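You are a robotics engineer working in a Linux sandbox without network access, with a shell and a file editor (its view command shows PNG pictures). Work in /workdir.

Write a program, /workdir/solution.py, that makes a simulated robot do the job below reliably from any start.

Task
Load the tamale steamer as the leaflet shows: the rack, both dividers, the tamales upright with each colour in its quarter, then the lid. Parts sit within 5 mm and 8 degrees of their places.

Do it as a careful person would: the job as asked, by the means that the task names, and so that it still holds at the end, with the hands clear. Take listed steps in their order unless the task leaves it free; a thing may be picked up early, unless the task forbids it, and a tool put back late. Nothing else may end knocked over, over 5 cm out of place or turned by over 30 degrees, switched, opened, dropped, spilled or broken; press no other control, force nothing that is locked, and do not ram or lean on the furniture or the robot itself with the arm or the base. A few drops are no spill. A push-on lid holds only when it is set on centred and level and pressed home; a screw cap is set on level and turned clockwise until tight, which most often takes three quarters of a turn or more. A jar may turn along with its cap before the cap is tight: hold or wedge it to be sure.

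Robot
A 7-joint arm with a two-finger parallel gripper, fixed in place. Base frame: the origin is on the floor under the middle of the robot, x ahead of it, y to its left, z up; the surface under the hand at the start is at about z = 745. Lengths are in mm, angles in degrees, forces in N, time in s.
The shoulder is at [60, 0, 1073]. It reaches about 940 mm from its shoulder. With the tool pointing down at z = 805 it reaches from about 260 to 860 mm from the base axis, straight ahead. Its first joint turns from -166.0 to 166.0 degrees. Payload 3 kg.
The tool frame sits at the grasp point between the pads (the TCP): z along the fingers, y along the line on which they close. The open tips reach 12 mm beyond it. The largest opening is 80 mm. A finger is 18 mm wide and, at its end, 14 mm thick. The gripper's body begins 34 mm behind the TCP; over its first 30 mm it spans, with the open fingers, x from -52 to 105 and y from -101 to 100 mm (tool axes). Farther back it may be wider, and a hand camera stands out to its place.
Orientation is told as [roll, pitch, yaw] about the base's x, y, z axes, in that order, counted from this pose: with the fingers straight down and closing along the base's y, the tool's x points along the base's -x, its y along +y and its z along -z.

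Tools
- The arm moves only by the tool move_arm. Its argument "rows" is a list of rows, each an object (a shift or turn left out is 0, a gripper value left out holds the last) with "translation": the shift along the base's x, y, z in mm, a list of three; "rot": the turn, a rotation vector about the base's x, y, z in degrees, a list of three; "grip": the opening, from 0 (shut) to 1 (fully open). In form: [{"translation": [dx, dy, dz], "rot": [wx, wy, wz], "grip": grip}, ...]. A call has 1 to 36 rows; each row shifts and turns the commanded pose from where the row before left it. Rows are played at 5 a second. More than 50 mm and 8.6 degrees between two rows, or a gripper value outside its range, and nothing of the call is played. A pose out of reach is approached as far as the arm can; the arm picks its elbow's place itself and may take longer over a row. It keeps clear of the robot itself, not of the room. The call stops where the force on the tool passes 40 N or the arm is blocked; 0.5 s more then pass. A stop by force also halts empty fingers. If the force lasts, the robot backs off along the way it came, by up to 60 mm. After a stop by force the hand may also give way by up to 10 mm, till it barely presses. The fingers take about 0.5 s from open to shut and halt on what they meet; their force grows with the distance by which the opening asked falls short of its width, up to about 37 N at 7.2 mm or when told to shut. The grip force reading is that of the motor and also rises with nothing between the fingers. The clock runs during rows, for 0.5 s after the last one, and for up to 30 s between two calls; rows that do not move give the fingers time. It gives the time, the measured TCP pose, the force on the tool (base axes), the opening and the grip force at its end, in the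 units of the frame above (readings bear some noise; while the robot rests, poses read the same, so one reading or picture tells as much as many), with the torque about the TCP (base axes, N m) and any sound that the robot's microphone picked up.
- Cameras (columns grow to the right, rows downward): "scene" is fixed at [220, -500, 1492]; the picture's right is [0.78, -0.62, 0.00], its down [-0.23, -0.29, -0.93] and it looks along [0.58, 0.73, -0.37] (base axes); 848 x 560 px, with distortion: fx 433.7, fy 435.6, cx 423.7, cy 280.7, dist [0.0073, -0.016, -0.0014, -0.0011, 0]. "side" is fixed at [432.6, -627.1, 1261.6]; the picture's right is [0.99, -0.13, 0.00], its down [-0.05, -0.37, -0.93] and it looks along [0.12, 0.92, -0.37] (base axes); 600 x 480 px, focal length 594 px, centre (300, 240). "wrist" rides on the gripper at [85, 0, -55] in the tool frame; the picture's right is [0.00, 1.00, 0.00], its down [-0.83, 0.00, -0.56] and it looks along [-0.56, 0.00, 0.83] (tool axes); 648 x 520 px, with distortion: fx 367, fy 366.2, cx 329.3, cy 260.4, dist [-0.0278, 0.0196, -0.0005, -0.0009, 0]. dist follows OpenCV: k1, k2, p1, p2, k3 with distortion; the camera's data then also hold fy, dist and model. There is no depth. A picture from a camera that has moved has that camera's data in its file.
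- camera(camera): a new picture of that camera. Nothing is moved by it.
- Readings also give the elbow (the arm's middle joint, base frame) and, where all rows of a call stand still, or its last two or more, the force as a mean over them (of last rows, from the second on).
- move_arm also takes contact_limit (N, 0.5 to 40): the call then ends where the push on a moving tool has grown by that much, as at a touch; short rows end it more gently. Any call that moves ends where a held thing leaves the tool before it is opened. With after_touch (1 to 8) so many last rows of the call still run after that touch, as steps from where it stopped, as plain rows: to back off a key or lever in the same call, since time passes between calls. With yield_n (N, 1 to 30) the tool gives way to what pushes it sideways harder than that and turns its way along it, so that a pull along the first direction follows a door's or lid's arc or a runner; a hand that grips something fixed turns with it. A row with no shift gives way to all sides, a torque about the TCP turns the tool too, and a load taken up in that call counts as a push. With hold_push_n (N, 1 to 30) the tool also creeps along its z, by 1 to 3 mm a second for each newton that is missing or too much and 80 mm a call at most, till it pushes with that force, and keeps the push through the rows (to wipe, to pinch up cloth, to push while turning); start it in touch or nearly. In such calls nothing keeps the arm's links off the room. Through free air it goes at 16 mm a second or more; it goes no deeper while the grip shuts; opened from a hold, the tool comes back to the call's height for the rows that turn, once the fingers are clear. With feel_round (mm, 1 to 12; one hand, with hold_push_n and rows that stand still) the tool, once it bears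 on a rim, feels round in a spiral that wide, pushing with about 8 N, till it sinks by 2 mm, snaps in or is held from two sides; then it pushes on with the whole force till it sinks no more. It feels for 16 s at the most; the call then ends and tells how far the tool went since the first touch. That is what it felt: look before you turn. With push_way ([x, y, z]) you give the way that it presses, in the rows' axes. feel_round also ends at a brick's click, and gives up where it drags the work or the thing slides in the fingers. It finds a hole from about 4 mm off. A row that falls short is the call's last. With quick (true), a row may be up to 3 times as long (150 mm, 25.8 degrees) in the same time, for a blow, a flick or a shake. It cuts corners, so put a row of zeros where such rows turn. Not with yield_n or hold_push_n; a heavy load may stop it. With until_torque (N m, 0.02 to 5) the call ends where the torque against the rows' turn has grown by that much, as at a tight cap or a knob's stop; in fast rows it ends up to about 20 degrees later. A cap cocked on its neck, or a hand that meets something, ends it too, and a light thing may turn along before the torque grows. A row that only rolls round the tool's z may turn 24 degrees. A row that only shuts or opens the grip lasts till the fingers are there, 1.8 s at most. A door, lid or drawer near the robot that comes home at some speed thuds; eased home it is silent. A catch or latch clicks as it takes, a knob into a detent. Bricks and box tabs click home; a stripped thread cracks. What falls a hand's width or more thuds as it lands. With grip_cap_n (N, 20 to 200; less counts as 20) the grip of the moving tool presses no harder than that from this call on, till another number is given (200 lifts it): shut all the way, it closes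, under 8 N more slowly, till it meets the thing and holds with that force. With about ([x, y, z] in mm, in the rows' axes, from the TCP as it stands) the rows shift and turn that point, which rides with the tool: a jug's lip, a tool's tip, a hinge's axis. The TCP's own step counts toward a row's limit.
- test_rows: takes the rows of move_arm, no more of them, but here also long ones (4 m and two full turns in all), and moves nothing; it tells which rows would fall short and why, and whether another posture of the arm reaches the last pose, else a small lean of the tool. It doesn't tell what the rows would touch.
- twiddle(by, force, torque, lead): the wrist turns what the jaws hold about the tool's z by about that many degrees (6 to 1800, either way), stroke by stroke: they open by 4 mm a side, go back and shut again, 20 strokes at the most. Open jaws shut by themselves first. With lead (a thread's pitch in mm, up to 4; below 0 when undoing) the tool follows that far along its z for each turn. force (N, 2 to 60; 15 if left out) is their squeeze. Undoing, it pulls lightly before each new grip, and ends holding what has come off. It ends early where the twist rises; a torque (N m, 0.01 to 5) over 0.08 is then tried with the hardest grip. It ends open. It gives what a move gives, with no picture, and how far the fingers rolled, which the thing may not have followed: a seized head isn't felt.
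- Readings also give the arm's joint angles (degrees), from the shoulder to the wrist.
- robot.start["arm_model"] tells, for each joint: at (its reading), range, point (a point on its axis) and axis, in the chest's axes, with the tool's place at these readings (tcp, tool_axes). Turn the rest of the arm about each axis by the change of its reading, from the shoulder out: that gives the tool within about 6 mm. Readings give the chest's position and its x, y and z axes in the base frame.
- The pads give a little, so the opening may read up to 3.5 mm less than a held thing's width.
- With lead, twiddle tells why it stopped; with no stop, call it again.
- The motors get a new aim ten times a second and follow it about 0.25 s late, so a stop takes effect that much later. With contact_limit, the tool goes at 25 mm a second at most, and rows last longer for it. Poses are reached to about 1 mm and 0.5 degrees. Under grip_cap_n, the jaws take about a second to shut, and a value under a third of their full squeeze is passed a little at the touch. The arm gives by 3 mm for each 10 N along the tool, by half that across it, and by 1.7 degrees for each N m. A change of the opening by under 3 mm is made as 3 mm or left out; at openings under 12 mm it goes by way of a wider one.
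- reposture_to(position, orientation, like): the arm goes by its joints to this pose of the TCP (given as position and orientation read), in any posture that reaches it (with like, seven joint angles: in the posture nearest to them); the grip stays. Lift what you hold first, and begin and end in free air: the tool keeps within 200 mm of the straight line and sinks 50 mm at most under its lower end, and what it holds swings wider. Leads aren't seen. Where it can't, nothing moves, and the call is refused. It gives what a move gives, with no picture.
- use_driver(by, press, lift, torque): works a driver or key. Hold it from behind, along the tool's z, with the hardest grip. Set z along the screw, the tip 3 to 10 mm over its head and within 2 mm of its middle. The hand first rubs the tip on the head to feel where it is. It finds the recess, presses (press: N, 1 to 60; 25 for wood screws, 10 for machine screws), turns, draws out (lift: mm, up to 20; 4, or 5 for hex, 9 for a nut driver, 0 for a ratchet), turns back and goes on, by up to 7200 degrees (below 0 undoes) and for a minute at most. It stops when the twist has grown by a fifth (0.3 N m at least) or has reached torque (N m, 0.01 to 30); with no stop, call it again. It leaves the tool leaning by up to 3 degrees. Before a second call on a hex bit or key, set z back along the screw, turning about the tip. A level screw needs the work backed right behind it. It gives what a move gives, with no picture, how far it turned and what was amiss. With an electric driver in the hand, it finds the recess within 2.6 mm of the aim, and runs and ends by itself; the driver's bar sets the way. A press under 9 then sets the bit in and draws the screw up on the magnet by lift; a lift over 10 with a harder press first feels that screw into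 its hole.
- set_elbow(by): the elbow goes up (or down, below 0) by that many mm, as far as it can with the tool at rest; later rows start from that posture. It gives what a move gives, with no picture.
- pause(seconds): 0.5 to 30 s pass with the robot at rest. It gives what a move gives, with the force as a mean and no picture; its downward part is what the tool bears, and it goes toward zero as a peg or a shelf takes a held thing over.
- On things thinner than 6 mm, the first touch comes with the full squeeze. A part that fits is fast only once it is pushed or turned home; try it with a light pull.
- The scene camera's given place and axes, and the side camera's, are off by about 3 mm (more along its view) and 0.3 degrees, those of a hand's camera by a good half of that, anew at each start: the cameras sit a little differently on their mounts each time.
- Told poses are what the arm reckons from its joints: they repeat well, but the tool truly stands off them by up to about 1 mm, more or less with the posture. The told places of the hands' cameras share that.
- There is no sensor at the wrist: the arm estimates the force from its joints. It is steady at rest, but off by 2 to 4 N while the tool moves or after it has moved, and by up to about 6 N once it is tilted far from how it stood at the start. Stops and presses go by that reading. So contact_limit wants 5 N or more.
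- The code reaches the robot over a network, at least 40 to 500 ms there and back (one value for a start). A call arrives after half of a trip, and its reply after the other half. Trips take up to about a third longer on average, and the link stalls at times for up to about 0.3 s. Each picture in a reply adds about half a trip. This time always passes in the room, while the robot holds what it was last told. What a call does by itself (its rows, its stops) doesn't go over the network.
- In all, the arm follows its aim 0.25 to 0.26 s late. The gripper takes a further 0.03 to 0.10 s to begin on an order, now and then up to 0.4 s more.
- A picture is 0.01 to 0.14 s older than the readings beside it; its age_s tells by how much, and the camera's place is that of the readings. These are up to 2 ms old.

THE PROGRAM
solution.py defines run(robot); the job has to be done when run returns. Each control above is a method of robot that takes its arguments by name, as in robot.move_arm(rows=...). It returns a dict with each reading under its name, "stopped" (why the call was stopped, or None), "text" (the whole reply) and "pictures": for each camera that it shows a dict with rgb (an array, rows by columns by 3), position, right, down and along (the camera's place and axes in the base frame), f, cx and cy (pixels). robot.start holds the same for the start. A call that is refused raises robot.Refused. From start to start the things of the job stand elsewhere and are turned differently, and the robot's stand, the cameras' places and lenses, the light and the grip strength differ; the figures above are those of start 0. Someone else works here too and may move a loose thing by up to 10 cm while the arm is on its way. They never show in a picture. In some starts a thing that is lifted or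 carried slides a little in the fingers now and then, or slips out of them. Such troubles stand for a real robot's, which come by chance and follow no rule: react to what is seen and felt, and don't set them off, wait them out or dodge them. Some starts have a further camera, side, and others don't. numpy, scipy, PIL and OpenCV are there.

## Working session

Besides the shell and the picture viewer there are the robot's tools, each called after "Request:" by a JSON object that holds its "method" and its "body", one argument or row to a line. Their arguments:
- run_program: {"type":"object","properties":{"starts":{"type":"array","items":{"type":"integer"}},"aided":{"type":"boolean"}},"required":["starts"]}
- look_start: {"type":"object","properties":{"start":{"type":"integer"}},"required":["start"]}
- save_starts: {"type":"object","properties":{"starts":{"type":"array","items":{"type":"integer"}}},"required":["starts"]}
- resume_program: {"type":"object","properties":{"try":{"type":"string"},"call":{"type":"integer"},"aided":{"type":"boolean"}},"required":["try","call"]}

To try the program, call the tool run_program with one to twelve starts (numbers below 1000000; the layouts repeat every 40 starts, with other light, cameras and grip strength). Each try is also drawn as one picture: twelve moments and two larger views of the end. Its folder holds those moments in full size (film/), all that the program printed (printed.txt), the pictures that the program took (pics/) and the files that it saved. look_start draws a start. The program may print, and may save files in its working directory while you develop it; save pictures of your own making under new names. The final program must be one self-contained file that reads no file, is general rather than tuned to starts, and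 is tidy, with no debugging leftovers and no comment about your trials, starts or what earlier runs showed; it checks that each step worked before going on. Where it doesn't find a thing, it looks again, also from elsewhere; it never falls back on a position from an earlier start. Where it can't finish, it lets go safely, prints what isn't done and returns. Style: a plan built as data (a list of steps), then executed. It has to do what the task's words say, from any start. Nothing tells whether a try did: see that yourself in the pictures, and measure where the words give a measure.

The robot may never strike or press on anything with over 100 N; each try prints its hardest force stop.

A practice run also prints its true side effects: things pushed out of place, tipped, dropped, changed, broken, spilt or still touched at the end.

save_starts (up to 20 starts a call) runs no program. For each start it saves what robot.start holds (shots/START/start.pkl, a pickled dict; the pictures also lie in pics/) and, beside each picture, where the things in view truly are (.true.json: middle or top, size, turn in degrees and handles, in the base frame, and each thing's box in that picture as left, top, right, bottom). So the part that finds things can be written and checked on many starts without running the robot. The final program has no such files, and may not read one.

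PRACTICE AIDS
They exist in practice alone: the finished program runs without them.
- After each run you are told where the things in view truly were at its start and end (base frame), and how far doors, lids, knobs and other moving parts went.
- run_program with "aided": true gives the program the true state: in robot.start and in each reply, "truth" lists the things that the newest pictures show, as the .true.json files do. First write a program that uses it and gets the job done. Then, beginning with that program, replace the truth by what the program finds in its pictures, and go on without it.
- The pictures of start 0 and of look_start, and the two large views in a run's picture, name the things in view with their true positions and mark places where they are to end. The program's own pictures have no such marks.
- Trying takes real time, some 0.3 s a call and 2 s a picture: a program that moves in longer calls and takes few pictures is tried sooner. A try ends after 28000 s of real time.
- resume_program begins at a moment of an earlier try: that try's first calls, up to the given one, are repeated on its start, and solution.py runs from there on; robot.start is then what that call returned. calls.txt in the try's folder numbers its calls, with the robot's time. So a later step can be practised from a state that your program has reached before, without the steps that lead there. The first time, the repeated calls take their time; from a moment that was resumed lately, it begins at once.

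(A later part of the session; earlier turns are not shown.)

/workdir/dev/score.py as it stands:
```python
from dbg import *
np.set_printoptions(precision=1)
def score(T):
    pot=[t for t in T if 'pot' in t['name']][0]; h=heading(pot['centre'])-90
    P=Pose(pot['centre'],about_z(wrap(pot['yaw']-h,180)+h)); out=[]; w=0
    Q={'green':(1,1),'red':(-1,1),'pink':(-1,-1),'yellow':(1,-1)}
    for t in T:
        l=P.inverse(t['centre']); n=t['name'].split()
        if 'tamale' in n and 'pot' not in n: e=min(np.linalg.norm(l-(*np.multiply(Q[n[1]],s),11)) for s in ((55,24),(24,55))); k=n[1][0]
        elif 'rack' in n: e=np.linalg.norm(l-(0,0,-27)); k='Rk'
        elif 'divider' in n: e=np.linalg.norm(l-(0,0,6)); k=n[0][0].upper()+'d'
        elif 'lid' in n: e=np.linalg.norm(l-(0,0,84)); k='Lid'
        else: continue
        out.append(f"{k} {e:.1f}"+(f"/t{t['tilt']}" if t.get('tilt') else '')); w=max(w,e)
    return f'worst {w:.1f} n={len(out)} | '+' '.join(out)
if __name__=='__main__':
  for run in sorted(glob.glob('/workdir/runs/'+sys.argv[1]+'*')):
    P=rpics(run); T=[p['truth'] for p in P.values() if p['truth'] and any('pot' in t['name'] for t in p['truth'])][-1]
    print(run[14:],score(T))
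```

```bash
cd /workdir/dev && python3 score.py 026 2>&1 | tail -40; wc -l src/*
```

```text
026_start130 worst 2.4 n=12 | Rk 0.0 Ld 0.0 Ud 1.0 g 1.1 g 1.3 r 1.1 r 1.5 p 0.9 p 2.4 y 2.3 y 0.9 Lid 2.2
026_start69 worst 1.4 n=12 | Rk 0.0 Ld 1.0 Ud 1.4 g 1.2 g 1.0 r 0.2 r 1.0 p 1.2 p 0.2 y 0.2 y 0.5 Lid 1.0
026_start70 worst 3.2 n=12 | Rk 2.0 Ld 3.2 Ud 3.2 g 1.0 g 1.4 r 2.0 r 1.4 p 1.0 p 2.2 y 0.0 y 0.0 Lid 1.0
026_start71 worst 2.2 n=12 | Rk 2.2 Ld 2.0 Ud 1.4 g 0.9 g 0.9 r 1.4 r 1.3 p 1.5 p 1.1 y 0.2 y 0.9 Lid 1.4
026_start72 worst 3.2 n=12 | Rk 3.2 Ld 3.2 Ud 2.2 g 1.4 g 0.9 r 2.4 r 0.2 p 1.3 p 2.1 y 1.3 y 0.9 Lid 2.2
026_start73 worst 3.6 n=12 | Rk 3.0 Ld 3.2 Ud 3.6 g 2.1 g 0.9 r 0.9 r 2.4 p 1.5 p 1.4 y 1.9 y 0.9 Lid 2.0
026_start74 worst 3.6 n=12 | Rk 3.6 Ld 3.6 Ud 3.6 g 1.1 g 0.9 r 1.4 r 1.3 p 1.9 p 1.3 y 0.9 y 0.2 Lid 2.0
026_start75 worst 3.2 n=12 | Rk 0.0 Ld 1.4 Ud 1.0 g 1.3 g 2.6 r 1.9 r 3.2 p 1.8 p 1.0 y 0.9 y 1.4 Lid 1.4
026_start76 worst 2.6 n=12 | Rk 1.0 Ld 2.0 Ud 2.0 g 0.2 g 2.6 r 1.0 r 1.1 p 0.8 p 1.8 y 1.4 y 1.3 Lid 2.2
026_start77 worst 2.0 n=12 | Rk 1.0 Ld 1.0 Ud 2.0 g 0.0 g 1.0 r 0.0 r 1.0 p 1.0 p 1.4 y 1.0 y 1.4 Lid 1.4
026_start78 worst 3.2 n=12 | Rk 1.0 Ld 2.0 Ud 3.2 g 1.1 g 1.1 r 0.2 r 0.9 p 0.2 p 0.2 y 1.6 y 2.1 Lid 1.0
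026_start79 worst 1.4 n=12 | Rk 0.0 Ld 1.4 Ud 1.0 g 1.4 g 1.3 r 0.2 r 1.1 p 0.7 p 0.2 y 1.2 y 1.1 Lid 1.0
    7 src/05_header.py
  105 src/10_geometry.py
  225 src/20_vision.py
  102 src/30_parts.py
  229 src/35_find.py
  155 src/40_hand.py
  219 src/45_things.py
  117 src/50_arm.py
  622 src/60_job.py
 1781 total
```

```bash
cd /workdir/dev && cat src/05_header.py src/10_geometry.py src/45_things.py
```

```text
"""Loads the tamale steamer as its leaflet shows: rack, dividers, tamales, lid.

The parts are found by matching their shapes to the hand camera's pictures. Each part is looked at
just before it is gripped, measured in the fingers above the pot, lowered by touch and inspected in
its place. A tamale that lies, or stands too far off, is first stood up on a free spot. After a
setback the hand is emptied and the step starts again with a fresh look. The plan is at the end.
"""
import contextlib
import itertools
from dataclasses import dataclass

import cv2
import numpy as np
from scipy.optimize import least_squares
from scipy.spatial import cKDTree
from scipy.spatial.transform import Rotation

# ---------------------------------------------------------------- geometry
# Lengths are in mm, angles in degrees. A part's own frame lies in the middle of its foot, z up.

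UP = np.array([0.0, 0.0, 1.0])


def unit(vector):
    return vector / (np.linalg.norm(vector, axis=-1, keepdims=True) + 1e-12)


def square_to(axis, vector):
    """The direction of a vector's part across an axis."""
    return unit(vector - (vector @ axis) * axis)


def turn(vector):
    """Rotation matrix of a rotation vector."""
    return Rotation.from_rotvec(vector, degrees=True).as_matrix()


def turn_of(matrix):
    """Rotation vector of a rotation matrix."""
    return Rotation.from_matrix(matrix).as_rotvec(degrees=True)


def about_z(angle):
    return turn([0.0, 0.0, angle])


def direction(angle):
    return about_z(angle)[:, 0]


def heading(vector):
    return np.degrees(np.arctan2(vector[1], vector[0]))


def wrap(angle, period=360.0):
    return (angle + period / 2) % period - period / 2


def apart(a, b):
    """Level distance between points."""
    return np.linalg.norm((np.asarray(a) - b)[..., :2], axis=-1)


def swing(a, b):
    """The shortest rotation that takes the direction a to b."""
    axis = np.cross(a, b)
    return turn(unit(axis) * np.degrees(np.arctan2(np.linalg.norm(axis), a @ b)))


class Pose:
    """A place p and axes R; `a @ b` chains two poses and `a(points)` maps points."""

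    def __init__(self, p=(0, 0, 0), R=np.eye(3)):
        self.p, self.R = np.array(p, float), np.array(R, float)

    def __matmul__(self, other):
        return Pose(self(other.p), self.R @ other.R)

    def __call__(self, points):
        return np.asarray(points, float) @ self.R.T + self.p

    @property
    def inverse(self):
        return Pose(-self.p @ self.R, self.R.T)

    @property
    def axis(self):
        return self.R[:, 2]

    @property
    def yaw(self):
        return heading(swing(self.axis, UP) @ self.R[:, 0])

    @property
    def tilt(self):
        return np.degrees(np.arccos(np.clip(self.axis[2], -1, 1)))

    def shifted(self, shift):
        return Pose(self.p + shift, self.R)

    def nudged(self, change):
        """Shifted by the first three numbers and turned by the last three, in the outer axes."""
        return Pose(self.p + change[:3], turn(change[3:]) @ self.R)

    def change_to(self, other):
        return np.r_[other.p - self.p, turn_of(other.R @ self.R.T)]

    def resembles(self, other, distance, angle):
        change = self.change_to(other)
        return np.linalg.norm(change[:3]) < distance and np.linalg.norm(change[3:]) < angle


# ---------------------------------------------------------------- the loose parts

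@dataclass
class Grip:
    """A tool pose in the part's frame, and what taking the part like this is good for."""
    tool: Pose
    cost: float = 0.0
    use: str = "load"  # or "stand" or "lay", to set a tamale down for a better grip
    give: Pose = Pose()  # how the part turns, in its own frame, as the fingers shut on it

    def on(self, pose):
        """The tool's pose for a part at this pose."""
        return pose @ self.give @ self.tool

    def opening(self, part):
        return part.opening + 0.55 * np.linalg.norm(turn_of(self.give.R))


def grip_at(place, spin, slant=0.0):
    """A positive slant lifts the side with the hand camera."""
    return Pose(place, about_z(spin) @ turn([0, slant, 0]) @ DOWN)


def turn_about(point, vector):
    return Pose(point - turn(vector) @ point, turn(vector))


class Part:
    """A loose part. Each kind tells its room (solids, skin), its grips, and how it is seen.

    `pose` is None while it is not known, and `seat` is its place in the pot's frame. `widths` are
    the finger gaps that hold it, and `opening` is the gap with which to approach and leave it."""

    def __init__(self, name, seat=None):
        self.name, self.seat, self.pose, self.board = name, seat, None, None
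        self.loaded = self.underway = False
        self.insertions = self.misses = 0

    def outlook(self, tool):
        """The tool pose from behind which the part shows well before it is gripped."""
        return tool

    def sits(self, pose):
        """Whether a pose in the pot's frame is good enough. The margin shrinks as corrections fail."""
        return apart(pose.p, self.seat.p) < min(3.3 + 0.4 * self.misses, 4.8)


class Rack(Part):
    widths, opening = (18, 24), 42
    skin = np.r_[circle(RACK_RADIUS, 0, 24), circle(RACK_RADIUS, RACK_DECK, 24), circle(15, RACK_HEIGHT, 4)]

    def solids(self):
        return [drum(self.pose, RACK_RADIUS, RACK_DECK), Solid(self.pose, (-11, -11, 0), (11, 11, RACK_HEIGHT))]

    def grips(self):
        yield [Grip(grip_at((RACK_HEIGHT + 3) * UP, spin)) for spin in range(0, 360, 90)]

    def find(self, views, near, reach):
        return find_rack(views, near, reach)

    def refit(self, view, guess):
        pose = fit_rack(view, guess)
        return pose and pose @ Pose(R=about_z(90 * round(wrap(guess.yaw - pose.yaw) / 90)))

    def refit_held(self, view, guess, tool, narrowing):
        return self.refit(view, guess)

    def sits(self, pose):
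        """The dividers centre and turn the rack, so it only has to stand on the floor."""
        return pose.tilt < 3 and abs(pose.p[2] - self.seat.p[2]) < 4


class Divider(Part):
    widths, opening = (0.6, 4), 22
    skin = box_skin((-DIVIDER_HALF, -1, 0), (DIVIDER_HALF, 1, DIVIDER_HEIGHT), 15)

    def __init__(self, name, holder, offsets):
        super().__init__(name)
        self.holder, self.offsets = Pose(holder), offsets

    def solids(self):
        return [Solid(self.pose, (-DIVIDER_HALF, -1, 0), (DIVIDER_HALF, 1, DIVIDER_HEIGHT))]

    def grips(self):
        """Near the middle, where its weight cannot swivel it, and no deeper than the pot's rim will let the hand go.

        A divider that stands far off is also leant in its holder, towards the robot."""
        def grip(offset, spin, slant, lean):
            tool = grip_at((offset, 0, 0), spin, slant)
            tool.p[2] = max(DIVIDER_HEIGHT - 9, POT_HEIGHT + 3 - DECK - tool(PALM)[:, 2].min())
            return Grip(tool, offset ** 2 / 150 + abs(slant) / 3 + lean ** 2 / 2, give=turn_about(30 * UP, [lean, 0, 0]))

        offsets = [side * offset for offset in self.offsets for side in (1, -1)]
        for leans in ((0,), (2, -2, 3.5, -3.5, 5, -5, 7, -7)):
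            yield [grip(*choice) for choice in itertools.product(offsets, (0, 180), (0, 7, -7, 14, -14, 20), leans)]

    def outlook(self, tool):
        side = -np.sign(self.pose.R[2, 1]) if self.pose.tilt > 8 else 1
        return Pose(self.pose((0, -45 * side, DIVIDER_HEIGHT)) + 25 * tool.R[:, 0], tool.R)

    def find(self, views, near, reach):
        near = Pose(near.p, about_z(near.yaw))
        return (find_divider(views, near, (15, 30), range(-9, 10, 3), range(-44, 45, 4))
                or find_divider(views, near, reach, range(-90, 90, 4)))

    def refit(self, view, guess):
        """A lean shows only from the side; a slight one is left out, keeping the top edge's place."""
        lean = 1.5 if abs(guess.inverse(view.camera.p)[1]) > 30 else 0
        pose = best_fit(divider_shape, [view], [guess], (2, 2, 0, lean, 0, 1), 0.35, frame=about_z(guess.yaw))
        if pose and pose.tilt < 2:
            upright = Pose(np.r_[pose(DIVIDER_HEIGHT * UP)[:2], pose.p[2]], about_z(pose.yaw))
            return fit(divider_shape, [view], upright, (1, 1, 0, 0, 0, 0.5), (2, 0.7))
        return pose

    def refit_held(self, view, guess, tool, narrowing):
        """The camera sees a held divider edge on, which tells nothing."""
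        return guess

    def sits(self, pose):
        """The top edge has some play in the rack's slot."""
        return apart(pose(DIVIDER_HEIGHT * UP), self.seat.p) < 6 and pose.tilt < 4 and abs(wrap(pose.yaw - self.seat.yaw, 180)) < 3.5


class Tamale(Part):
    widths = (23, 40)
    skin = np.concatenate([circle(radius, height, 16) for height, radius in TAMALE_PROFILE])
    tight_opening = 35.0  # between its neighbours in the pot

    def __init__(self, colour):
        super().__init__(colour + " tamale")
        self.colour, self.shape = colour, tamale_shape(colour)

    @property
    def opening(self):
        return self.tight_opening if self.loaded else 52

    def solids(self):
        return [Solid(self.pose, profile=TAMALE_PROFILE)]

    def grips(self, pose=None):
        pose = pose or self.pose
        if self.loaded:
            yield [Grip(grip_at((TAMALE_HEIGHT + 3.5) * UP + aside * direction(spin), spin), abs(aside) / 2)
                   for spin in range(0, 360, 5) for aside in (0, 2, -2, 4, -4)]
        elif pose.tilt < 45:
            spins = range(0, 360, 15)
            yield [Grip(grip_at((TAMALE_HEIGHT - 1) * UP, spin)) for spin in spins]
            for height, short, cost, slants in ((80, 0, 20, (0, 15, 25, 35, 45)), (91, 4, 30, (35, 45, 55))):
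                yield [Grip(grip_at(height * UP, spin, side * slant) @ Pose(-short * UP), cost + slant / 10, "stand")
                       for spin in spins for slant in slants for side in (1, -1)]
        else:
            def grip(use, cost, height, slant, side, roll=0, skew=0):
                spin, lift = heading(pose.R[2]) + roll, (2.5 + 0.35 * abs(roll)) * bool(roll)
                tool = grip_at(height * UP + lift * direction(spin), spin + 90 - 90 * side, side * slant)
                return Grip(tool, cost + abs(roll) / 2 + abs(skew) / 3, use, turn_about(tool.p, skew * pose.R[2]))

            yield [grip("stand", slant / 10, 78, slant, side) for side in (1, -1) for slant in (45, 55)]
            for cost, heights, skews in ((10, (50, 64, 78), (0,)), (40, (25, 50, 78), (0, 20, -20, 38, -38))):
                choices = itertools.product(heights, range(45, 136, 15), (1, -1), (0, 9, -9, 18, -18), skews)
                yield [grip("lay", cost + abs(height - 50) / 6 + abs(slant - 90) / 10, height, slant, *rest)
                       for height, slant, *rest in choices]

    def refit(self, view, guess):
        if self.loaded:
            cap = cap_shape(self.colour)
            pose = best_fit(cap, [view], search(cap, [view], guess, (12, 12), 2, blur=2), (1.5, 1.5, 0, 0, 0, 0), 0.35, blurs=(2, 0.7))
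            return pose if pose and agreement(cap, [view], pose, self.colour) > 0.7 else None
        if guess.tilt < 45:
            tries = [(grounded(view, self.board, Pose(guess.p), guess(TAMALE_HEIGHT * UP)), (2.5, 2.5, 0, 0, 0, 0), 0.5)]
        else:
            level = lying(middle_of(guess), heading(guess.axis))
            tries = [(grounded(view, self.board, level, middle_of(level), TAMALE_RADIUS), (3, 3, 0, 0, 0, 3), 0.65),
                     ([guess], (3, 3, 3, 3, 3, 3), 0.6)]
        for guesses, spread, least in tries:
            pose = best_fit(self.shape, [view], guesses, spread, 0.3)
            if pose and tamale_quality(view, self.colour, pose) > least:
                return Pose(pose.p, swing(UP, pose.axis))
        return None

    def refit_held(self, view, guess, tool, narrowing):
        """The top tapers, so the finger gap tells a small slide better than the picture does."""
        guess = guess @ Pose(-narrowing / 0.58 * UP)
        pose = fit(self.shape, [view], guess, (5, 0.6, 5, 0.6, 6, 0), (8, 4, 2, 0.7), tool.R)
        if tamale_quality(view, self.colour, pose) < 0.55:
            return None
        _, _, slide, _, tip, _ = (tool.inverse @ guess).change_to(tool.inverse @ pose)
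        if abs(slide) < 3.5 and abs(tip) < 3:
            return fit(self.shape, [view], guess, (2, 0.6, 0, 0.6, 0, 0), (8, 4, 2, 0.7), tool.R)
        return pose


class Lid(Part):
    widths, opening = (24, 35), 52
    skin = np.r_[circle(LID_RADIUS, 0, 24), circle(KNOB_RADIUS, LID_HEIGHT, 6)]

    def solids(self):
        return [Solid(self.pose, profile=((0, LID_RADIUS), (9, LID_RADIUS), (22, 20))), drum(self.pose, KNOB_RADIUS, LID_HEIGHT)]

    def grips(self):
        for slants in ((0,), (10, -10, 20, -20, 30)):
            yield [Grip(grip_at(43 * UP, spin, slant), abs(slant) / 5) for spin in range(0, 360, 15) for slant in slants]

    def find(self, views, near, reach):
        return find_lid(views, near, reach)

    def refit(self, view, guess):
        pose = best_fit(lid_shape, [view], [guess], (3, 3, 2, 1, 1, 0), 0.5)
        if pose and pose.p[2] < BOARD_TOP + 7 and pose.tilt < 3.5:
            level = grounded(view, self.board, Pose(pose.p), pose.p)
            return best_fit(lid_shape, [view], level, (1, 1, 0, 0, 0, 0), 0.5, blurs=(2, 0.7)) or pose
        return pose

    def refit_held(self, view, guess, tool, narrowing):
        return best_fit(lid_shape, [view], [guess], (1.5, 0.7, 2, 1, 2, 0), 0.3, blurs=(8, 4, 2, 0.7), frame=tool.R)

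    def sits(self, pose):
        return super().sits(pose) and pose.tilt < 1.8 and abs(pose.p[2] - self.seat.p[2]) < 4
```

```bash
cd /workdir/dev && cat src/60_job.py
```

```text
# ---------------------------------------------------------------- the job

HOVER = 75.0  # the last look is taken from this far above a grip
HEADROOM = 22.0  # between the pot's rim and whatever crosses the table
EASY = 20.0  # a grip that costs less needs no better one
TRIES = 6


class Job:
    def __init__(self, robot):
        self.robot, self.arm = robot, Arm(robot)
        self.links = self.arm.links
        self.board = self.pot = self.leaflet = None
        self.rack, self.lid = Rack("rack", Pose(POT_FLOOR * UP)), Lid("lid", Pose((POT_HEIGHT - 7.5) * UP))
        self.dividers = {"lower": Divider("lower divider", (-335, 75, 0), (0, 16, 32)),
                         "upper": Divider("upper divider", (-335, 125, 0), (20, 32))}
        self.tamales = [Tamale(colour) for colour in COLOURS for _ in range(2)]
        self.parts = [self.rack, *self.dividers.values(), *self.tamales, self.lid]
        self.surveys = 0

    # ------------------------------------------------------------ room to move

    def leaflet_solids(self):
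        if not self.leaflet:
            return []
        page = self.leaflet @ Pose(R=swing(UP, unit(np.array([0, LEAFLET_DEPTH, LEAFLET_HEIGHT]))))
        return [Solid(page, (-LEAFLET_HALF, 0, -100), (LEAFLET_HALF, 200, np.hypot(LEAFLET_DEPTH, LEAFLET_HEIGHT)))]

    def standing_solids(self):
        """All that stands on the board and the table: pegs, leaflet, pot and loose parts."""
        solids = self.leaflet_solids() + [Solid(self.board @ divider.holder, (x - 6, -10, 0), (x + 6, 10, 22))
                                          for divider in self.dividers.values() for x in (-52, 52)]
        if self.pot:
            solids += [drum(self.pot, POT_OUTSIDE, POT_HEIGHT + 2), Solid(self.pot, (-34, -126, 0), (34, 126, 117))]
        for part in self.parts:
            if part.pose and part is not self.arm.held and (part is self.lid or not part.loaded):
                solids += part.solids()
        return solids

    def obstacles(self):
        """All that the hand and its load must keep clear of outside the pot."""
        return self.standing_solids() + [Solid(self.board, (-900, -300, -200), (900, 700, -BOARD_THICK)),
                                         Solid(self.board, (-BOARD_HALF[0], -BOARD_HALF[1], -50), (*BOARD_HALF, 0))]

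    def pot_obstacles(self):
        """All that the hand and its load must keep clear of when they work in the pot."""
        solids = self.leaflet_solids() + [drum(self.pot, POT_INSIDE - 1, POT_HEIGHT, hollow=True)]
        return solids + [solid for tamale in self.tamales if tamale.loaded for solid in tamale.solids()]

    def crowding(self, tool, gap, solids, load=np.zeros((0, 3)), least=2.5):
        """A cost that grows as the hand comes near things and is infinite where it would touch them."""
        clear = self.links.clearances(tool, gap, solids, load)
        return np.inf if clear.min() < least else (np.maximum(14 - clear, 0) ** 2).sum() / 15

    def effort(self, tool):
        """The cost of a pose that the tool must also be able to rise from."""
        return (max(self.links.strain(tool), self.links.strain(tool.shifted(30 * UP)))
                + np.linalg.norm(self.arm.pose.change_to(tool)[3:]) / 200)

    def route(self, goal):
        """Up, across above everything, and down to the goal."""
        start, load, solids = self.arm.pose, self.arm.load, self.obstacles()
        underside = np.r_[PALM, finger_skin(self.arm.gap), load]
        samples = self.links.way(start, goal, 90, 24) + [start]
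        height = BOARD_TOP + POT_HEIGHT + HEADROOM + max(-(underside @ pose.R[2]).min() for pose in samples)
        for extra in range(0, 151, 25):
            first, last = (self.links.in_reach(pose.shifted(max(0, height + extra - pose.p[2]) * UP)) for pose in (start, goal))
            if all(self.links.clearances(pose, self.arm.gap, solids, load).min() > 12 for pose in self.links.way(first, last, 45, 16)):
                break
        stride = 32 if self.arm.held else 45
        return self.links.way(start, first, 24) + self.links.way(first, last, stride) + self.links.way(last, goal, 18)

    def travel(self, goal):
        self.arm.follow(self.route(goal))

    def best(self, options):
        """The cheapest (cost, tool pose, ...) option that the robot says it can reach, or None."""
        for option in sorted((o for o in options if np.isfinite(o[0])), key=lambda o: o[0])[:6]:
            if self.arm.reaches(self.route(option[1])):
                return option
        return None

    # ------------------------------------------------------------ looking

    def look(self):
        """A picture by the hand camera, with empty fingers opened out of the way."""
        if not self.arm.held and self.arm.gap < FULL_OPENING - 5:
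            self.arm.grip(FULL_OPENING)
        return self.arm.view()

    def look_at(self, target, distance, pitch=87.0, yaw=None, choice=(0, 180, 45, -45, 135, 90, -90)):
        """A picture of a place, from the nearest viewpoint that is free and in reach."""
        yaw = heading(target - self.links.shoulder) if yaw is None else yaw
        solids, options = self.obstacles(), []
        for (rank, extra), flatter, farther in itertools.product(enumerate(choice), (0, 12, 24, 36), (0, 50)):
            tool = self.arm.viewpoint(target, yaw + extra, pitch - flatter, distance + farther)
            cost = self.links.strain(tool) + rank + flatter / 2 + farther / 5
            options.append((cost + self.crowding(tool, FULL_OPENING, solids, self.arm.load, 15), tool))
        option = self.best(options)
        if not option:
            raise Setback("there is no free viewpoint")
        self.travel(option[1])
        return self.look()

    def in_pot(self, pose):
        return bool(apart(pose.p, self.pot.p) < POT_INSIDE)

    def note_tamales(self, view, inside=False):
        """Updates the places of the tamales that a picture shows, outside the pot or inside it."""
        for colour in COLOURS:
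            tamales = [t for t in self.tamales if t.colour == colour and t is not self.arm.held
                       and (not t.pose or t.loaded == inside)]
            if not tamales:
                continue
            seen = find_caps(view, colour, self.pot) if inside else find_tamales(view, colour, self.board, self.pot)
            while tamales and seen:
                distance, tamale, pose = min(((apart(middle_of(t.pose), middle_of(p)) if t.pose else 25, t, p)
                                              for t in tamales for p in seen), key=lambda pair: pair[0])
                if distance > 140:
                    break
                tamale.pose, tamale.loaded = pose, inside
                tamales.remove(tamale)
                seen.remove(pose)

    def note_all(self, views):
        """Looks in the pictures for all that is not yet known."""
        self.pot = self.pot or find_pot(views, self.board, (380, 190))
        self.leaflet = self.leaflet or find_leaflet(views, self.board)
        for part in (self.rack, self.lid):
            part.pose = part.pose or part.find(views, self.board, (520, 240))
        for divider in self.dividers.values():
            divider.pose = divider.pose or find_divider(views, self.board @ divider.holder, (18, 18))
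        for view in views if self.pot else []:
            self.note_tamales(view)

    def locate_board(self):
        """Finds the board in the first pictures, or else in pictures from above, and takes its colour."""
        pictures = self.robot.start["pictures"]
        views = [View(pictures["scene"]), View(pictures["wrist"], [self.arm.pose(c) for c in finger_outlines(self.arm.gap)])]
        self.board = find_board(views)
        for azimuth in (0, 45, -45):
            if not self.board:
                self.arm.move(self.arm.viewpoint(550 * direction(azimuth) + TABLE_TOP * UP, azimuth, 75, 470))
                views.append(self.look())
                self.board = find_board(views)
        if not self.board:
            raise Setback("the board is not in sight")
        for part in self.parts:
            part.board = self.board
        self.arm.cast = colour_cast(self.look_at(self.board.p, 460, yaw=self.board.yaw + 90))
        LOG.say("cast", 100 * np.array(self.arm.cast))  #DEV

    def survey(self, wanted=None):
        """Looks over the table, from more places as long as the pot or a wanted part is missing."""
        rounds = [[(-280, 10), (0, 10), (280, 10)], [(150, 130), (-150, 130), (-150, -130), (150, -130)],
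                  [(420, -100), (420, 150), (0, 220), (-420, 150), (-420, -100)]]
        if self.board.inverse(self.arm.pose.p)[0] > 0:
            rounds[0].reverse()
        distance, yaw = ((460, 90), (400, 115), (430, 65))[self.surveys % 3]
        self.surveys += 1
        for places in rounds:
            self.note_all([self.look_at(self.board((u, v, 0)), distance, yaw=self.board.yaw + yaw) for u, v in places])
            LOG.world(self)  #DEV
            if self.pot and all(part.pose for part in wanted or self.parts):
                return
        if not self.pot:
            raise Setback("the pot is not in sight")

    def relocate(self, part):
        """Finds a part again that is not where it was: near that place, in the pot, or anywhere."""
        places = [part.pose] if part.pose else []
        places += [self.pot @ part.seat] if part.seat and part.insertions else []
        part.pose, part.loaded = None, False
        for near in places:
            view = self.look_at(near.p, 370)
            if isinstance(part, Tamale):
                self.note_tamales(view, self.in_pot(near))
            else:
                part.pose = part.refit(view, near) or part.find([view], near, (130, 130))
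            if part.pose:
                break
        else:
            self.survey([part])
        LOG.say("relocated", part.name, LOG.cmp(part.name, part.pose))  #DEV
        if not part.pose:
            raise Setback(f"the {part.name} is not in sight")
        part.loaded = self.in_pot(part.pose)

    def calibrate(self):
        """Measures how the hand camera sits, from three sides of the rack."""
        if not self.rack.pose:
            self.relocate(self.rack)
        views, racks = [], []
        for distance, pitch, extra in ((330, 87, 0), (250, 56, -50), (250, 56, 130)):
            deck = self.rack.pose(RACK_DECK * UP)
            view = self.look_at(deck, distance, pitch, heading(deck - self.links.shoulder) + extra, (0, 25, -25, 50))
            pose = self.rack.refit(view, self.rack.pose)
            if not pose:
                self.relocate(self.rack)
                raise Setback("the rack was not where it had been")
            self.rack.pose = pose
            views.append(view)
            racks.append(pose)
        mount, misfit = calibrate(views, racks)
        LOG.say("mount", mount.p, turn_of(mount.R), misfit)  #DEV
        if misfit > 1.5:
            raise Setback("the views of the rack disagree")
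        self.arm.mount = mount

    def shift_pot(self, pose):
        """Takes a new pose for the pot, and for all that is in it."""
        for part in self.parts:
            if part.loaded:
                part.pose = pose @ self.pot.inverse @ part.pose
        self.pot = pose

    def measure_pot(self):
        """Takes the pot's place and turn from straight above, unless the lid hides it; returns the picture."""
        if self.lid.loaded:
            return self.look_at(self.pot(POT_HEIGHT * UP), 260)
        for distance, reach in ((240, 12), (240, 120), (330, 200), (240, 12)):
            view = self.look_at(self.pot(POT_HEIGHT * UP), distance)
            pose = find_pot([view], self.pot, (reach, reach))
            if pose:
                moved = apart(pose.p, self.pot.p)
                pose = squared_up(view, centred_on_rim(view, pose))
                LOG.pot(self, view, pose)  #DEV
                self.shift_pot(pose)
                if moved < 20:
                    return view
        raise Setback("the pot is not in sight")

    def check_pot(self, view):
        """Checks the pot's place by what shows of its rim beside the held part, or of its load through the lid."""
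        if self.arm.held is self.lid:
            if np.mean([agreement(cap_shape(t.colour), [view], t.pose, t.colour) for t in self.tamales]) > 0.2:
                return
        pose = fit(rim_shape, [view], self.pot, (2, 2, 0, 0, 0, 0), (2, 0.7))
        LOG.pot(self, view, pose)  #DEV
        if agreement(rim_shape, [view], pose, share=0.05) < 0.3 or apart(pose.p, self.pot.p) > 4.5:
            raise Setback("the pot is not where it was")

    def inspect(self, part):
        """Looks whether a part that is in the pot sits in its place."""
        view = self.measure_pot()
        self.note_tamales(view, inside=True)
        pose = part.refit(view, part.pose)
        LOG.part("check", part, view, pose)  #DEV
        if not pose:
            raise Setback(f"the {part.name} was not in its place")
        part.pose, sits = pose, part.sits(self.pot.inverse @ pose)
        part.misses += not sits
        return sits

    # ------------------------------------------------------------ taking and setting down

    def grip_options(self, part, grips):
        solids, least = (self.pot_obstacles(), -1) if part.loaded else (self.obstacles(), 2.5)
        options = []
        for grip in grips:
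            tool = grip.on(part.pose)
            cost = grip.cost + self.effort(tool)
            if np.isfinite(cost):
                cost += self.crowding(tool, grip.opening(part), solids, least=least)
            if np.isfinite(cost):
                hover = self.backed_off(part.outlook(tool))
                cost += (self.links.strain(hover) + self.crowding(hover, FULL_OPENING, solids)) / 4
            options.append((cost, tool, grip))
        return options

    def choose_grip(self, part, blind):
        """The best grip, shunning the tool poses from which the part did not show.

        The less usual grips are weighed only if none of the usual ones is easy."""
        options = []
        for grips in part.grips():
            options += [(cost + 5 * sum(tool.resembles(other, 250, 50) for other in blind), tool, grip)
                        for cost, tool, grip in self.grip_options(part, grips)]
            option = self.best(options)
            if option and option[0] < EASY:
                break
        if not option:
            raise Setback(f"the {part.name} cannot be reached")
        LOG.say("grip", part.name, option[2].use, turn_of(option[2].give.R), option[0], option[2].tool.p, LOG.post(self.links.posture(option[1])))  #DEV
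        return option[2]

    def backed_off(self, tool):
        """The pose drawn back along the fingers, till the hand is higher than any loose part."""
        lowest = tool(np.r_[PALM, finger_skin(FULL_OPENING)])[:, 2].min()
        rise = max(HOVER, BOARD_TOP + TAMALE_HEIGHT + 10 - lowest)
        return self.links.in_reach(tool.shifted(rise * tool.axis / tool.axis[2]))
< truncated lines 292-324 >
...rt.widths[1]:
            arm.grip(grip.opening(part))
            raise Setback(f"the fingers missed the {part.name}")
        arm.held, arm.held_gap, arm.in_hand = part, arm.gap, grip.tool.inverse
        part.pose, part.loaded = tool @ arm.in_hand, False
        arm.move(arm.pose.shifted(30 * outward), 8)
        return grip.use

    def check_hold(self, view):
        """Measures how the held part sits in the fingers."""
        arm = self.arm
        pose = arm.held.refit_held(view, arm.pose @ arm.in_hand, arm.pose, arm.narrowing)
        LOG.part("held", arm.held, view, pose, arm)  #DEV
        if not pose:
            raise Setback(f"the {arm.held.name} is not seen in the fingers")
        arm.in_hand, arm.held_gap = arm.pose.inverse @ pose, arm.gap

    def let_go(self, pose):
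        """Leaves the held part at a pose and lifts the hand off it."""
        arm, part = self.arm, self.arm.held
        part.pose, part.loaded, arm.held = pose, self.in_pot(pose), None
        arm.grip(max(part.opening, arm.gap + 4))
        arm.move(self.links.in_reach(arm.pose.shifted(45 * UP)), 8)

    def put_back(self):
        """Returns the held part to where it was taken from, feeling sideways for the gap if that is a holder."""
        arm, pose = self.arm, self.arm.held.pose
        goal = pose @ arm.in_hand.inverse
        self.travel(self.links.in_reach(goal.shifted(45 * UP)))
        for aside in (0, 1.5, -1.5, 3, -3, 0):
            tool = goal @ Pose((0, aside, 0))
            arm.move(self.links.in_reach(tool.shifted(45 * UP)), 10)
            arm.creep(tool.shifted(-4 * UP))
            if arm.pose.p[2] < goal.p[2] + 12:
                break
        self.let_go(pose)

    def free_spots(self):
        """Places on the board with the most room round them."""
        spots = self.board(lattice(range(-375, 376, 25), range(-100, 101, 25), [0]))
        room = np.min([solid.distance(spots + 15 * UP) for solid in self.standing_solids()], axis=0)
        cost = -np.minimum(room, 110) + 0.15 * abs(apart(spots, self.links.shoulder) - 570) + 0.03 * apart(spots, self.arm.pose.p)
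        chosen = []
        for index in np.argsort(cost):
            if room[index] > 35 and len(chosen) < 8 and all(apart(spots[index], other) > 60 for other in chosen):
                chosen.append(spots[index])
        return chosen

    def set_aside(self, tamale, use):
        """Stands the held tamale on a free spot, or lays it there so that it can be stood up next."""
        arm, solids, options = self.arm, self.obstacles(), []
        now = arm.pose @ arm.in_hand
        for (rank, spot), yaw in itertools.product(enumerate(self.free_spots()), range(0, 360, 20)):
            if use == "lay":
                pose, cost = lying(spot + TAMALE_RADIUS * UP, yaw), rank / 2
                cost += min(self.effort(pose @ g.tool) + self.crowding(pose @ g.tool, tamale.opening, solids)
                            for g in next(tamale.grips(pose)))
                pose.R = about_z(yaw - heading(now.axis)) @ swing(now.axis, unit(now.axis * (1, 1, 0))) @ now.R
            else:
                pose, cost = Pose(spot, about_z(yaw)), rank / 2
            tool = pose @ arm.in_hand.inverse
            cost += self.effort(tool)
            if np.isfinite(cost):
                cost += self.crowding(tool.shifted(4 * UP), tamale.opening, solids, arm.load)
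            options.append((cost, tool, pose))
        option = self.best(options)
        if not option:
            raise Setback("there is no free spot to set the tamale on")
        _, tool, pose = option
        self.travel(tool.shifted(60 * UP))
        with contextlib.suppress(Setback):  # from its foot, a tamale shows too little to be measured
            self.check_hold(arm.view())
        tool = pose @ arm.in_hand.inverse
        arm.move(tool.shifted(20 * UP), 10)
        arm.lower(tool, beyond=8, slack=8)
        self.let_go(Pose(pose.p, swing(UP, pose.axis)))

    def fetch(self, part):
        """Gets a part into the hand in a grip that can load it."""
        for _ in range(4):
            use = "load" if self.arm.held is part else self.take(part)
            if use == "load":
                return
            self.set_aside(part, use)
        raise Setback(f"the {part.name} could not be taken upright")

    # ------------------------------------------------------------ loading

    def choose_turn(self, seat, turns):
        """The held part's seat, given the one of these turns that suits the arm best."""
        solids, options = self.pot_obstacles(), []
        for turned in (seat @ Pose(R=about_z(angle)) for angle in turns):
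            tool = self.pot @ turned @ self.arm.in_hand.inverse
            cost = self.effort(tool)
            if np.isfinite(cost):
                cost += self.crowding(tool, self.arm.held.opening, solids, least=-3)
            options.append((cost, tool, turned))
        option = self.best(options)
        if not option:
            raise Setback(f"the {self.arm.held.name} cannot be brought to its place")
        return option[2]

    def hover_over(self, seat):
        """Carries the held part to just above the rim, checks it and the pot, and returns the picture."""
        arm = self.arm
        tool = self.pot @ seat @ arm.in_hand.inverse
        self.travel(tool.shifted((self.pot.p[2] + POT_HEIGHT + HEADROOM - tool(arm.load)[:, 2].min()) * UP))
        view = arm.view()
        self.check_hold(view)
        self.check_pot(arm.view(hide_load=True) if arm.held is self.rack else view)
        arm.held.insertions += 1
        return view

    def line_up(self, tool):
        """Moves level to straight above a tool pose."""
        self.arm.move(Pose(np.r_[tool.p[:2], self.arm.pose.p[2]], tool.R), 10)

    def insert_rack(self, rack):
        """The hand is wider than the pot, so it lets the rack down as far as it can without touching the rim."""
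        seat = self.choose_turn(rack.seat.shifted(24 * UP), range(0, 360, 90))
        self.hover_over(seat)
        tool = self.pot @ seat @ self.arm.in_hand.inverse
        tool.p[2] += self.pot.p[2] + POT_HEIGHT + 2.5 - tool(PALM)[:, 2].min()
        self.line_up(tool)
        self.arm.lower(tool, slack=4)
        self.let_go(self.pot @ Pose(rack.seat.p, seat.R))

    def insert_divider(self, divider):
        """Enters the pot in its middle and the slot where the rack stands, then centres and turns the rack.

        The end far from the grip gets more room, as a touch on the rim there would swivel the divider
        unfelt. Further tries feel for the slot a little to either side."""
        arm, seat = self.arm, self.choose_turn(divider.seat, (0, 180))
        self.rack.pose = self.rack.refit(self.hover_over(seat), self.rack.pose) or self.rack.pose
        ideal = self.pot @ seat
        askew = wrap(self.rack.pose.yaw - ideal.yaw, 90)
        slot = Pose(np.r_[self.rack.pose.p[:2], ideal.p[2]], about_z(askew - np.clip(askew, -1.5, 1.5)) @ ideal.R)
        slot = slot @ Pose((0, (-1.5, 0, 1.5)[divider.insertions % 3], 0))
        lengthwise = ideal.inverse(slot.p)[0]
        entry = slot @ Pose((0.06 * arm.in_hand.inverse.p[0] - lengthwise, 0, 0))
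        crossing = any(other.loaded for other in self.dividers.values())
        centred = ideal if crossing else ideal @ Pose((lengthwise, 0, 0))
        self.line_up(entry @ arm.in_hand.inverse)
        for pose, height in ((entry, POT_HEIGHT - DECK - 5), (slot, DIVIDER_HEIGHT - 3), (slot, 30)):
            arm.lower(pose.shifted(height * UP) @ arm.in_hand.inverse)
        arm.lower(centred @ arm.in_hand.inverse, beyond=7, slack=18)
        self.let_go(centred)

    def tamale_seat(self, tamale, spins):
        """The turn and the slight lean that give the fingers most room, and the tool's pose for it.

        The finger tips stay above the dividers, so the tamale slides down the last few mm."""
        arm, solids, options = self.arm, self.pot_obstacles(), []
        leans = [np.zeros(3)] + [size * direction(way) for size in (1.3, 2.6) for way in range(0, 360, 45)]
        walls = [solid for divider in self.dividers.values() for solid in divider.solids()]
        fingers = finger_skin(tamale.tight_opening)
        for spin, lean in itertools.product(spins, leans):
            seat = Pose(tamale.seat.p, turn(lean) @ about_z(spin))
            tool = self.pot @ seat @ arm.in_hand.inverse
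            tool.p[2] += max(-2, self.pot.p[2] + DECK + DIVIDER_HEIGHT + 1.7 - tool(fingers)[:, 2].min())
            hand, load = tool(fingers), tool(arm.load)
            room = min([s.distance(hand).min() for s in solids] + [s.distance(load).min() + 1 for s in solids + walls])
            options.append((3 * (0.6 * np.linalg.norm(lean) - min(room, 4.0)), tool, seat, room))
        options.sort(key=lambda option: option[0])
        option = self.best([(cost + self.effort(tool), tool, seat, room) for cost, tool, seat, room in options[:300]])
        if not option:
            raise Setback("the tamale cannot be brought to its place")
        LOG.say("seat", option[2].yaw, option[2].tilt, "room", option[3], LOG.post(self.links.posture(option[1])))  #DEV
        return option[2], option[1]

    def insert_tamale(self, tamale):
        seat, _ = self.tamale_seat(tamale, range(0, 360, 6))
        self.hover_over(seat)
        for _ in range(3):
            seat, tool = self.tamale_seat(tamale, seat.yaw + np.arange(-9, 10, 3))
            self.line_up(tool)
            if not self.arm.narrowing:
                break
            self.check_hold(self.arm.view())
        self.arm.lower(tool, slack=9)
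        self.let_go(self.pot @ tamale.seat)

    def insert_lid(self, lid):
        seat = self.choose_turn(lid.seat, range(0, 360, 30))
        self.hover_over(seat)
        tool = self.pot @ seat @ self.arm.in_hand.inverse
        self.line_up(tool)
        self.arm.lower(tool, beyond=7, slack=12)
        self.let_go(self.pot @ seat)

    def load(self, part, insert):
        """Brings a part to its seat unless it is there already, and checks that it sits.

        After a try that was broken off, both the part and the pot are looked for afresh."""
        if part.underway:
            if part is not self.arm.held:
                self.relocate(part)
            self.measure_pot()
        part.underway = True
        if not (part.loaded and self.inspect(part)):
            self.fetch(part)
            insert(part)
            if not self.inspect(part):
                raise Setback(f"the {part.name} does not sit in its place")
        part.underway = False

    def load_rack(self):
        self.load(self.rack, self.insert_rack)

    def load_divider(self, which, yaw):
        self.dividers[which].seat = Pose(DECK * UP, about_z(yaw))
        self.load(self.dividers[which], self.insert_divider)

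    def load_tamale(self, colour, place):
        kind = [tamale for tamale in self.tamales if tamale.colour == colour]
        chosen = [tamale for tamale in kind if tamale.seat and apart(tamale.seat.p, (*place, 0)) < 1]
        tamale = min(chosen or [tamale for tamale in kind if not tamale.seat],
                     key=lambda t: t.pose.tilt + apart(t.pose.p, self.links.shoulder) / 100 if t.pose else np.inf)
        tamale.seat = Pose((*place, DECK))
        self.load(tamale, self.insert_tamale)

    def check_tamales(self):
        """Checks each tamale once more, and loads any that had to wait for room to be taken."""
        for tamale in self.tamales:
            self.load(tamale, self.insert_tamale)

    def load_lid(self):
        self.load(self.lid, self.insert_lid)

    # ------------------------------------------------------------ setbacks

    def note_fall(self, part, pose):
        """Expects a part that has left the fingers straight under where it was."""
        part.loaded = self.in_pot(pose) and bool(part.seat)
        height = self.pot.p[2] + part.seat.p[2] if part.loaded else ground(self.board, pose.p)
        part.pose = Pose(np.r_[pose.p[:2], height], about_z(pose.yaw) if pose.tilt < 45 else pose.R)
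        if pose.tilt >= 45:
            part.pose = lying(np.r_[middle_of(pose)[:2], height + TAMALE_RADIUS], heading(pose.axis))

    def regain(self, trouble, tries_left):
        """Lifts the hand clear and empties it. A divider is kept for a second try, as its holder is narrow."""
        for _ in range(3):
            if isinstance(trouble, Lost):
                self.note_fall(trouble.part, trouble.pose)
            try:
                self.arm.move(self.links.in_reach(self.arm.pose.shifted(40 * UP)), 10)
                if self.arm.held and not (isinstance(self.arm.held, Divider) and tries_left % 2):
                    self.put_back()
                return
            except Setback as further:
                LOG.say("FURTHER", further)  #DEV
                trouble = further

    def attempt(self, title, action, *arguments):
        """Does a step of the plan, trying again after setbacks; tells whether it got done."""
        LOG.say("==", title)  #DEV
        for left in reversed(range(TRIES)):
            try:
                action(self, *arguments)
                return True
            except Setback as trouble:
                print(f"{title}: {trouble}")
                LOG.say("SETBACK", trouble)  #DEV
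                self.regain(trouble, left)
        return False


# ---------------------------------------------------------------- the plan
# The leaflet's steps. Places and turns are in the pot's frame: y runs to the far handle, x to the right.

PLAN = [
    ("find the board", Job.locate_board),
    ("find the parts", Job.survey),
    ("measure the hand camera", Job.calibrate),
    ("measure the pot", Job.measure_pot),
    ("put the rack in", Job.load_rack),
    ("put the lower divider in", Job.load_divider, "lower", 0),
    ("put the upper divider in", Job.load_divider, "upper", 90),
    ("stand the first green tamale in", Job.load_tamale, "green", (55, 24)),
    ("stand the second green tamale in", Job.load_tamale, "green", (24, 55)),
    ("stand the first red tamale in", Job.load_tamale, "red", (-24, 55)),
    ("stand the second red tamale in", Job.load_tamale, "red", (-55, 24)),
    ("stand the first pink tamale in", Job.load_tamale, "pink", (-55, -24)),
    ("stand the second pink tamale in", Job.load_tamale, "pink", (-24, -55)),
    ("stand the first yellow tamale in", Job.load_tamale, "yellow", (24, -55)),
    ("stand the second yellow tamale in", Job.load_tamale, "yellow", (55, -24)),
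    ("check all the tamales", Job.check_tamales),
    ("put the lid on", Job.load_lid),
]


def run(robot):
    job = Job(robot)
    LOG.job = job  #DEV
    for index, step in enumerate(PLAN):
        if not job.attempt(*step) and step[1] is not Job.load_tamale:
            print("Not done: " + "; ".join(title for title, *_ in PLAN[index:]))
            return
    print("The steamer is loaded.")
```

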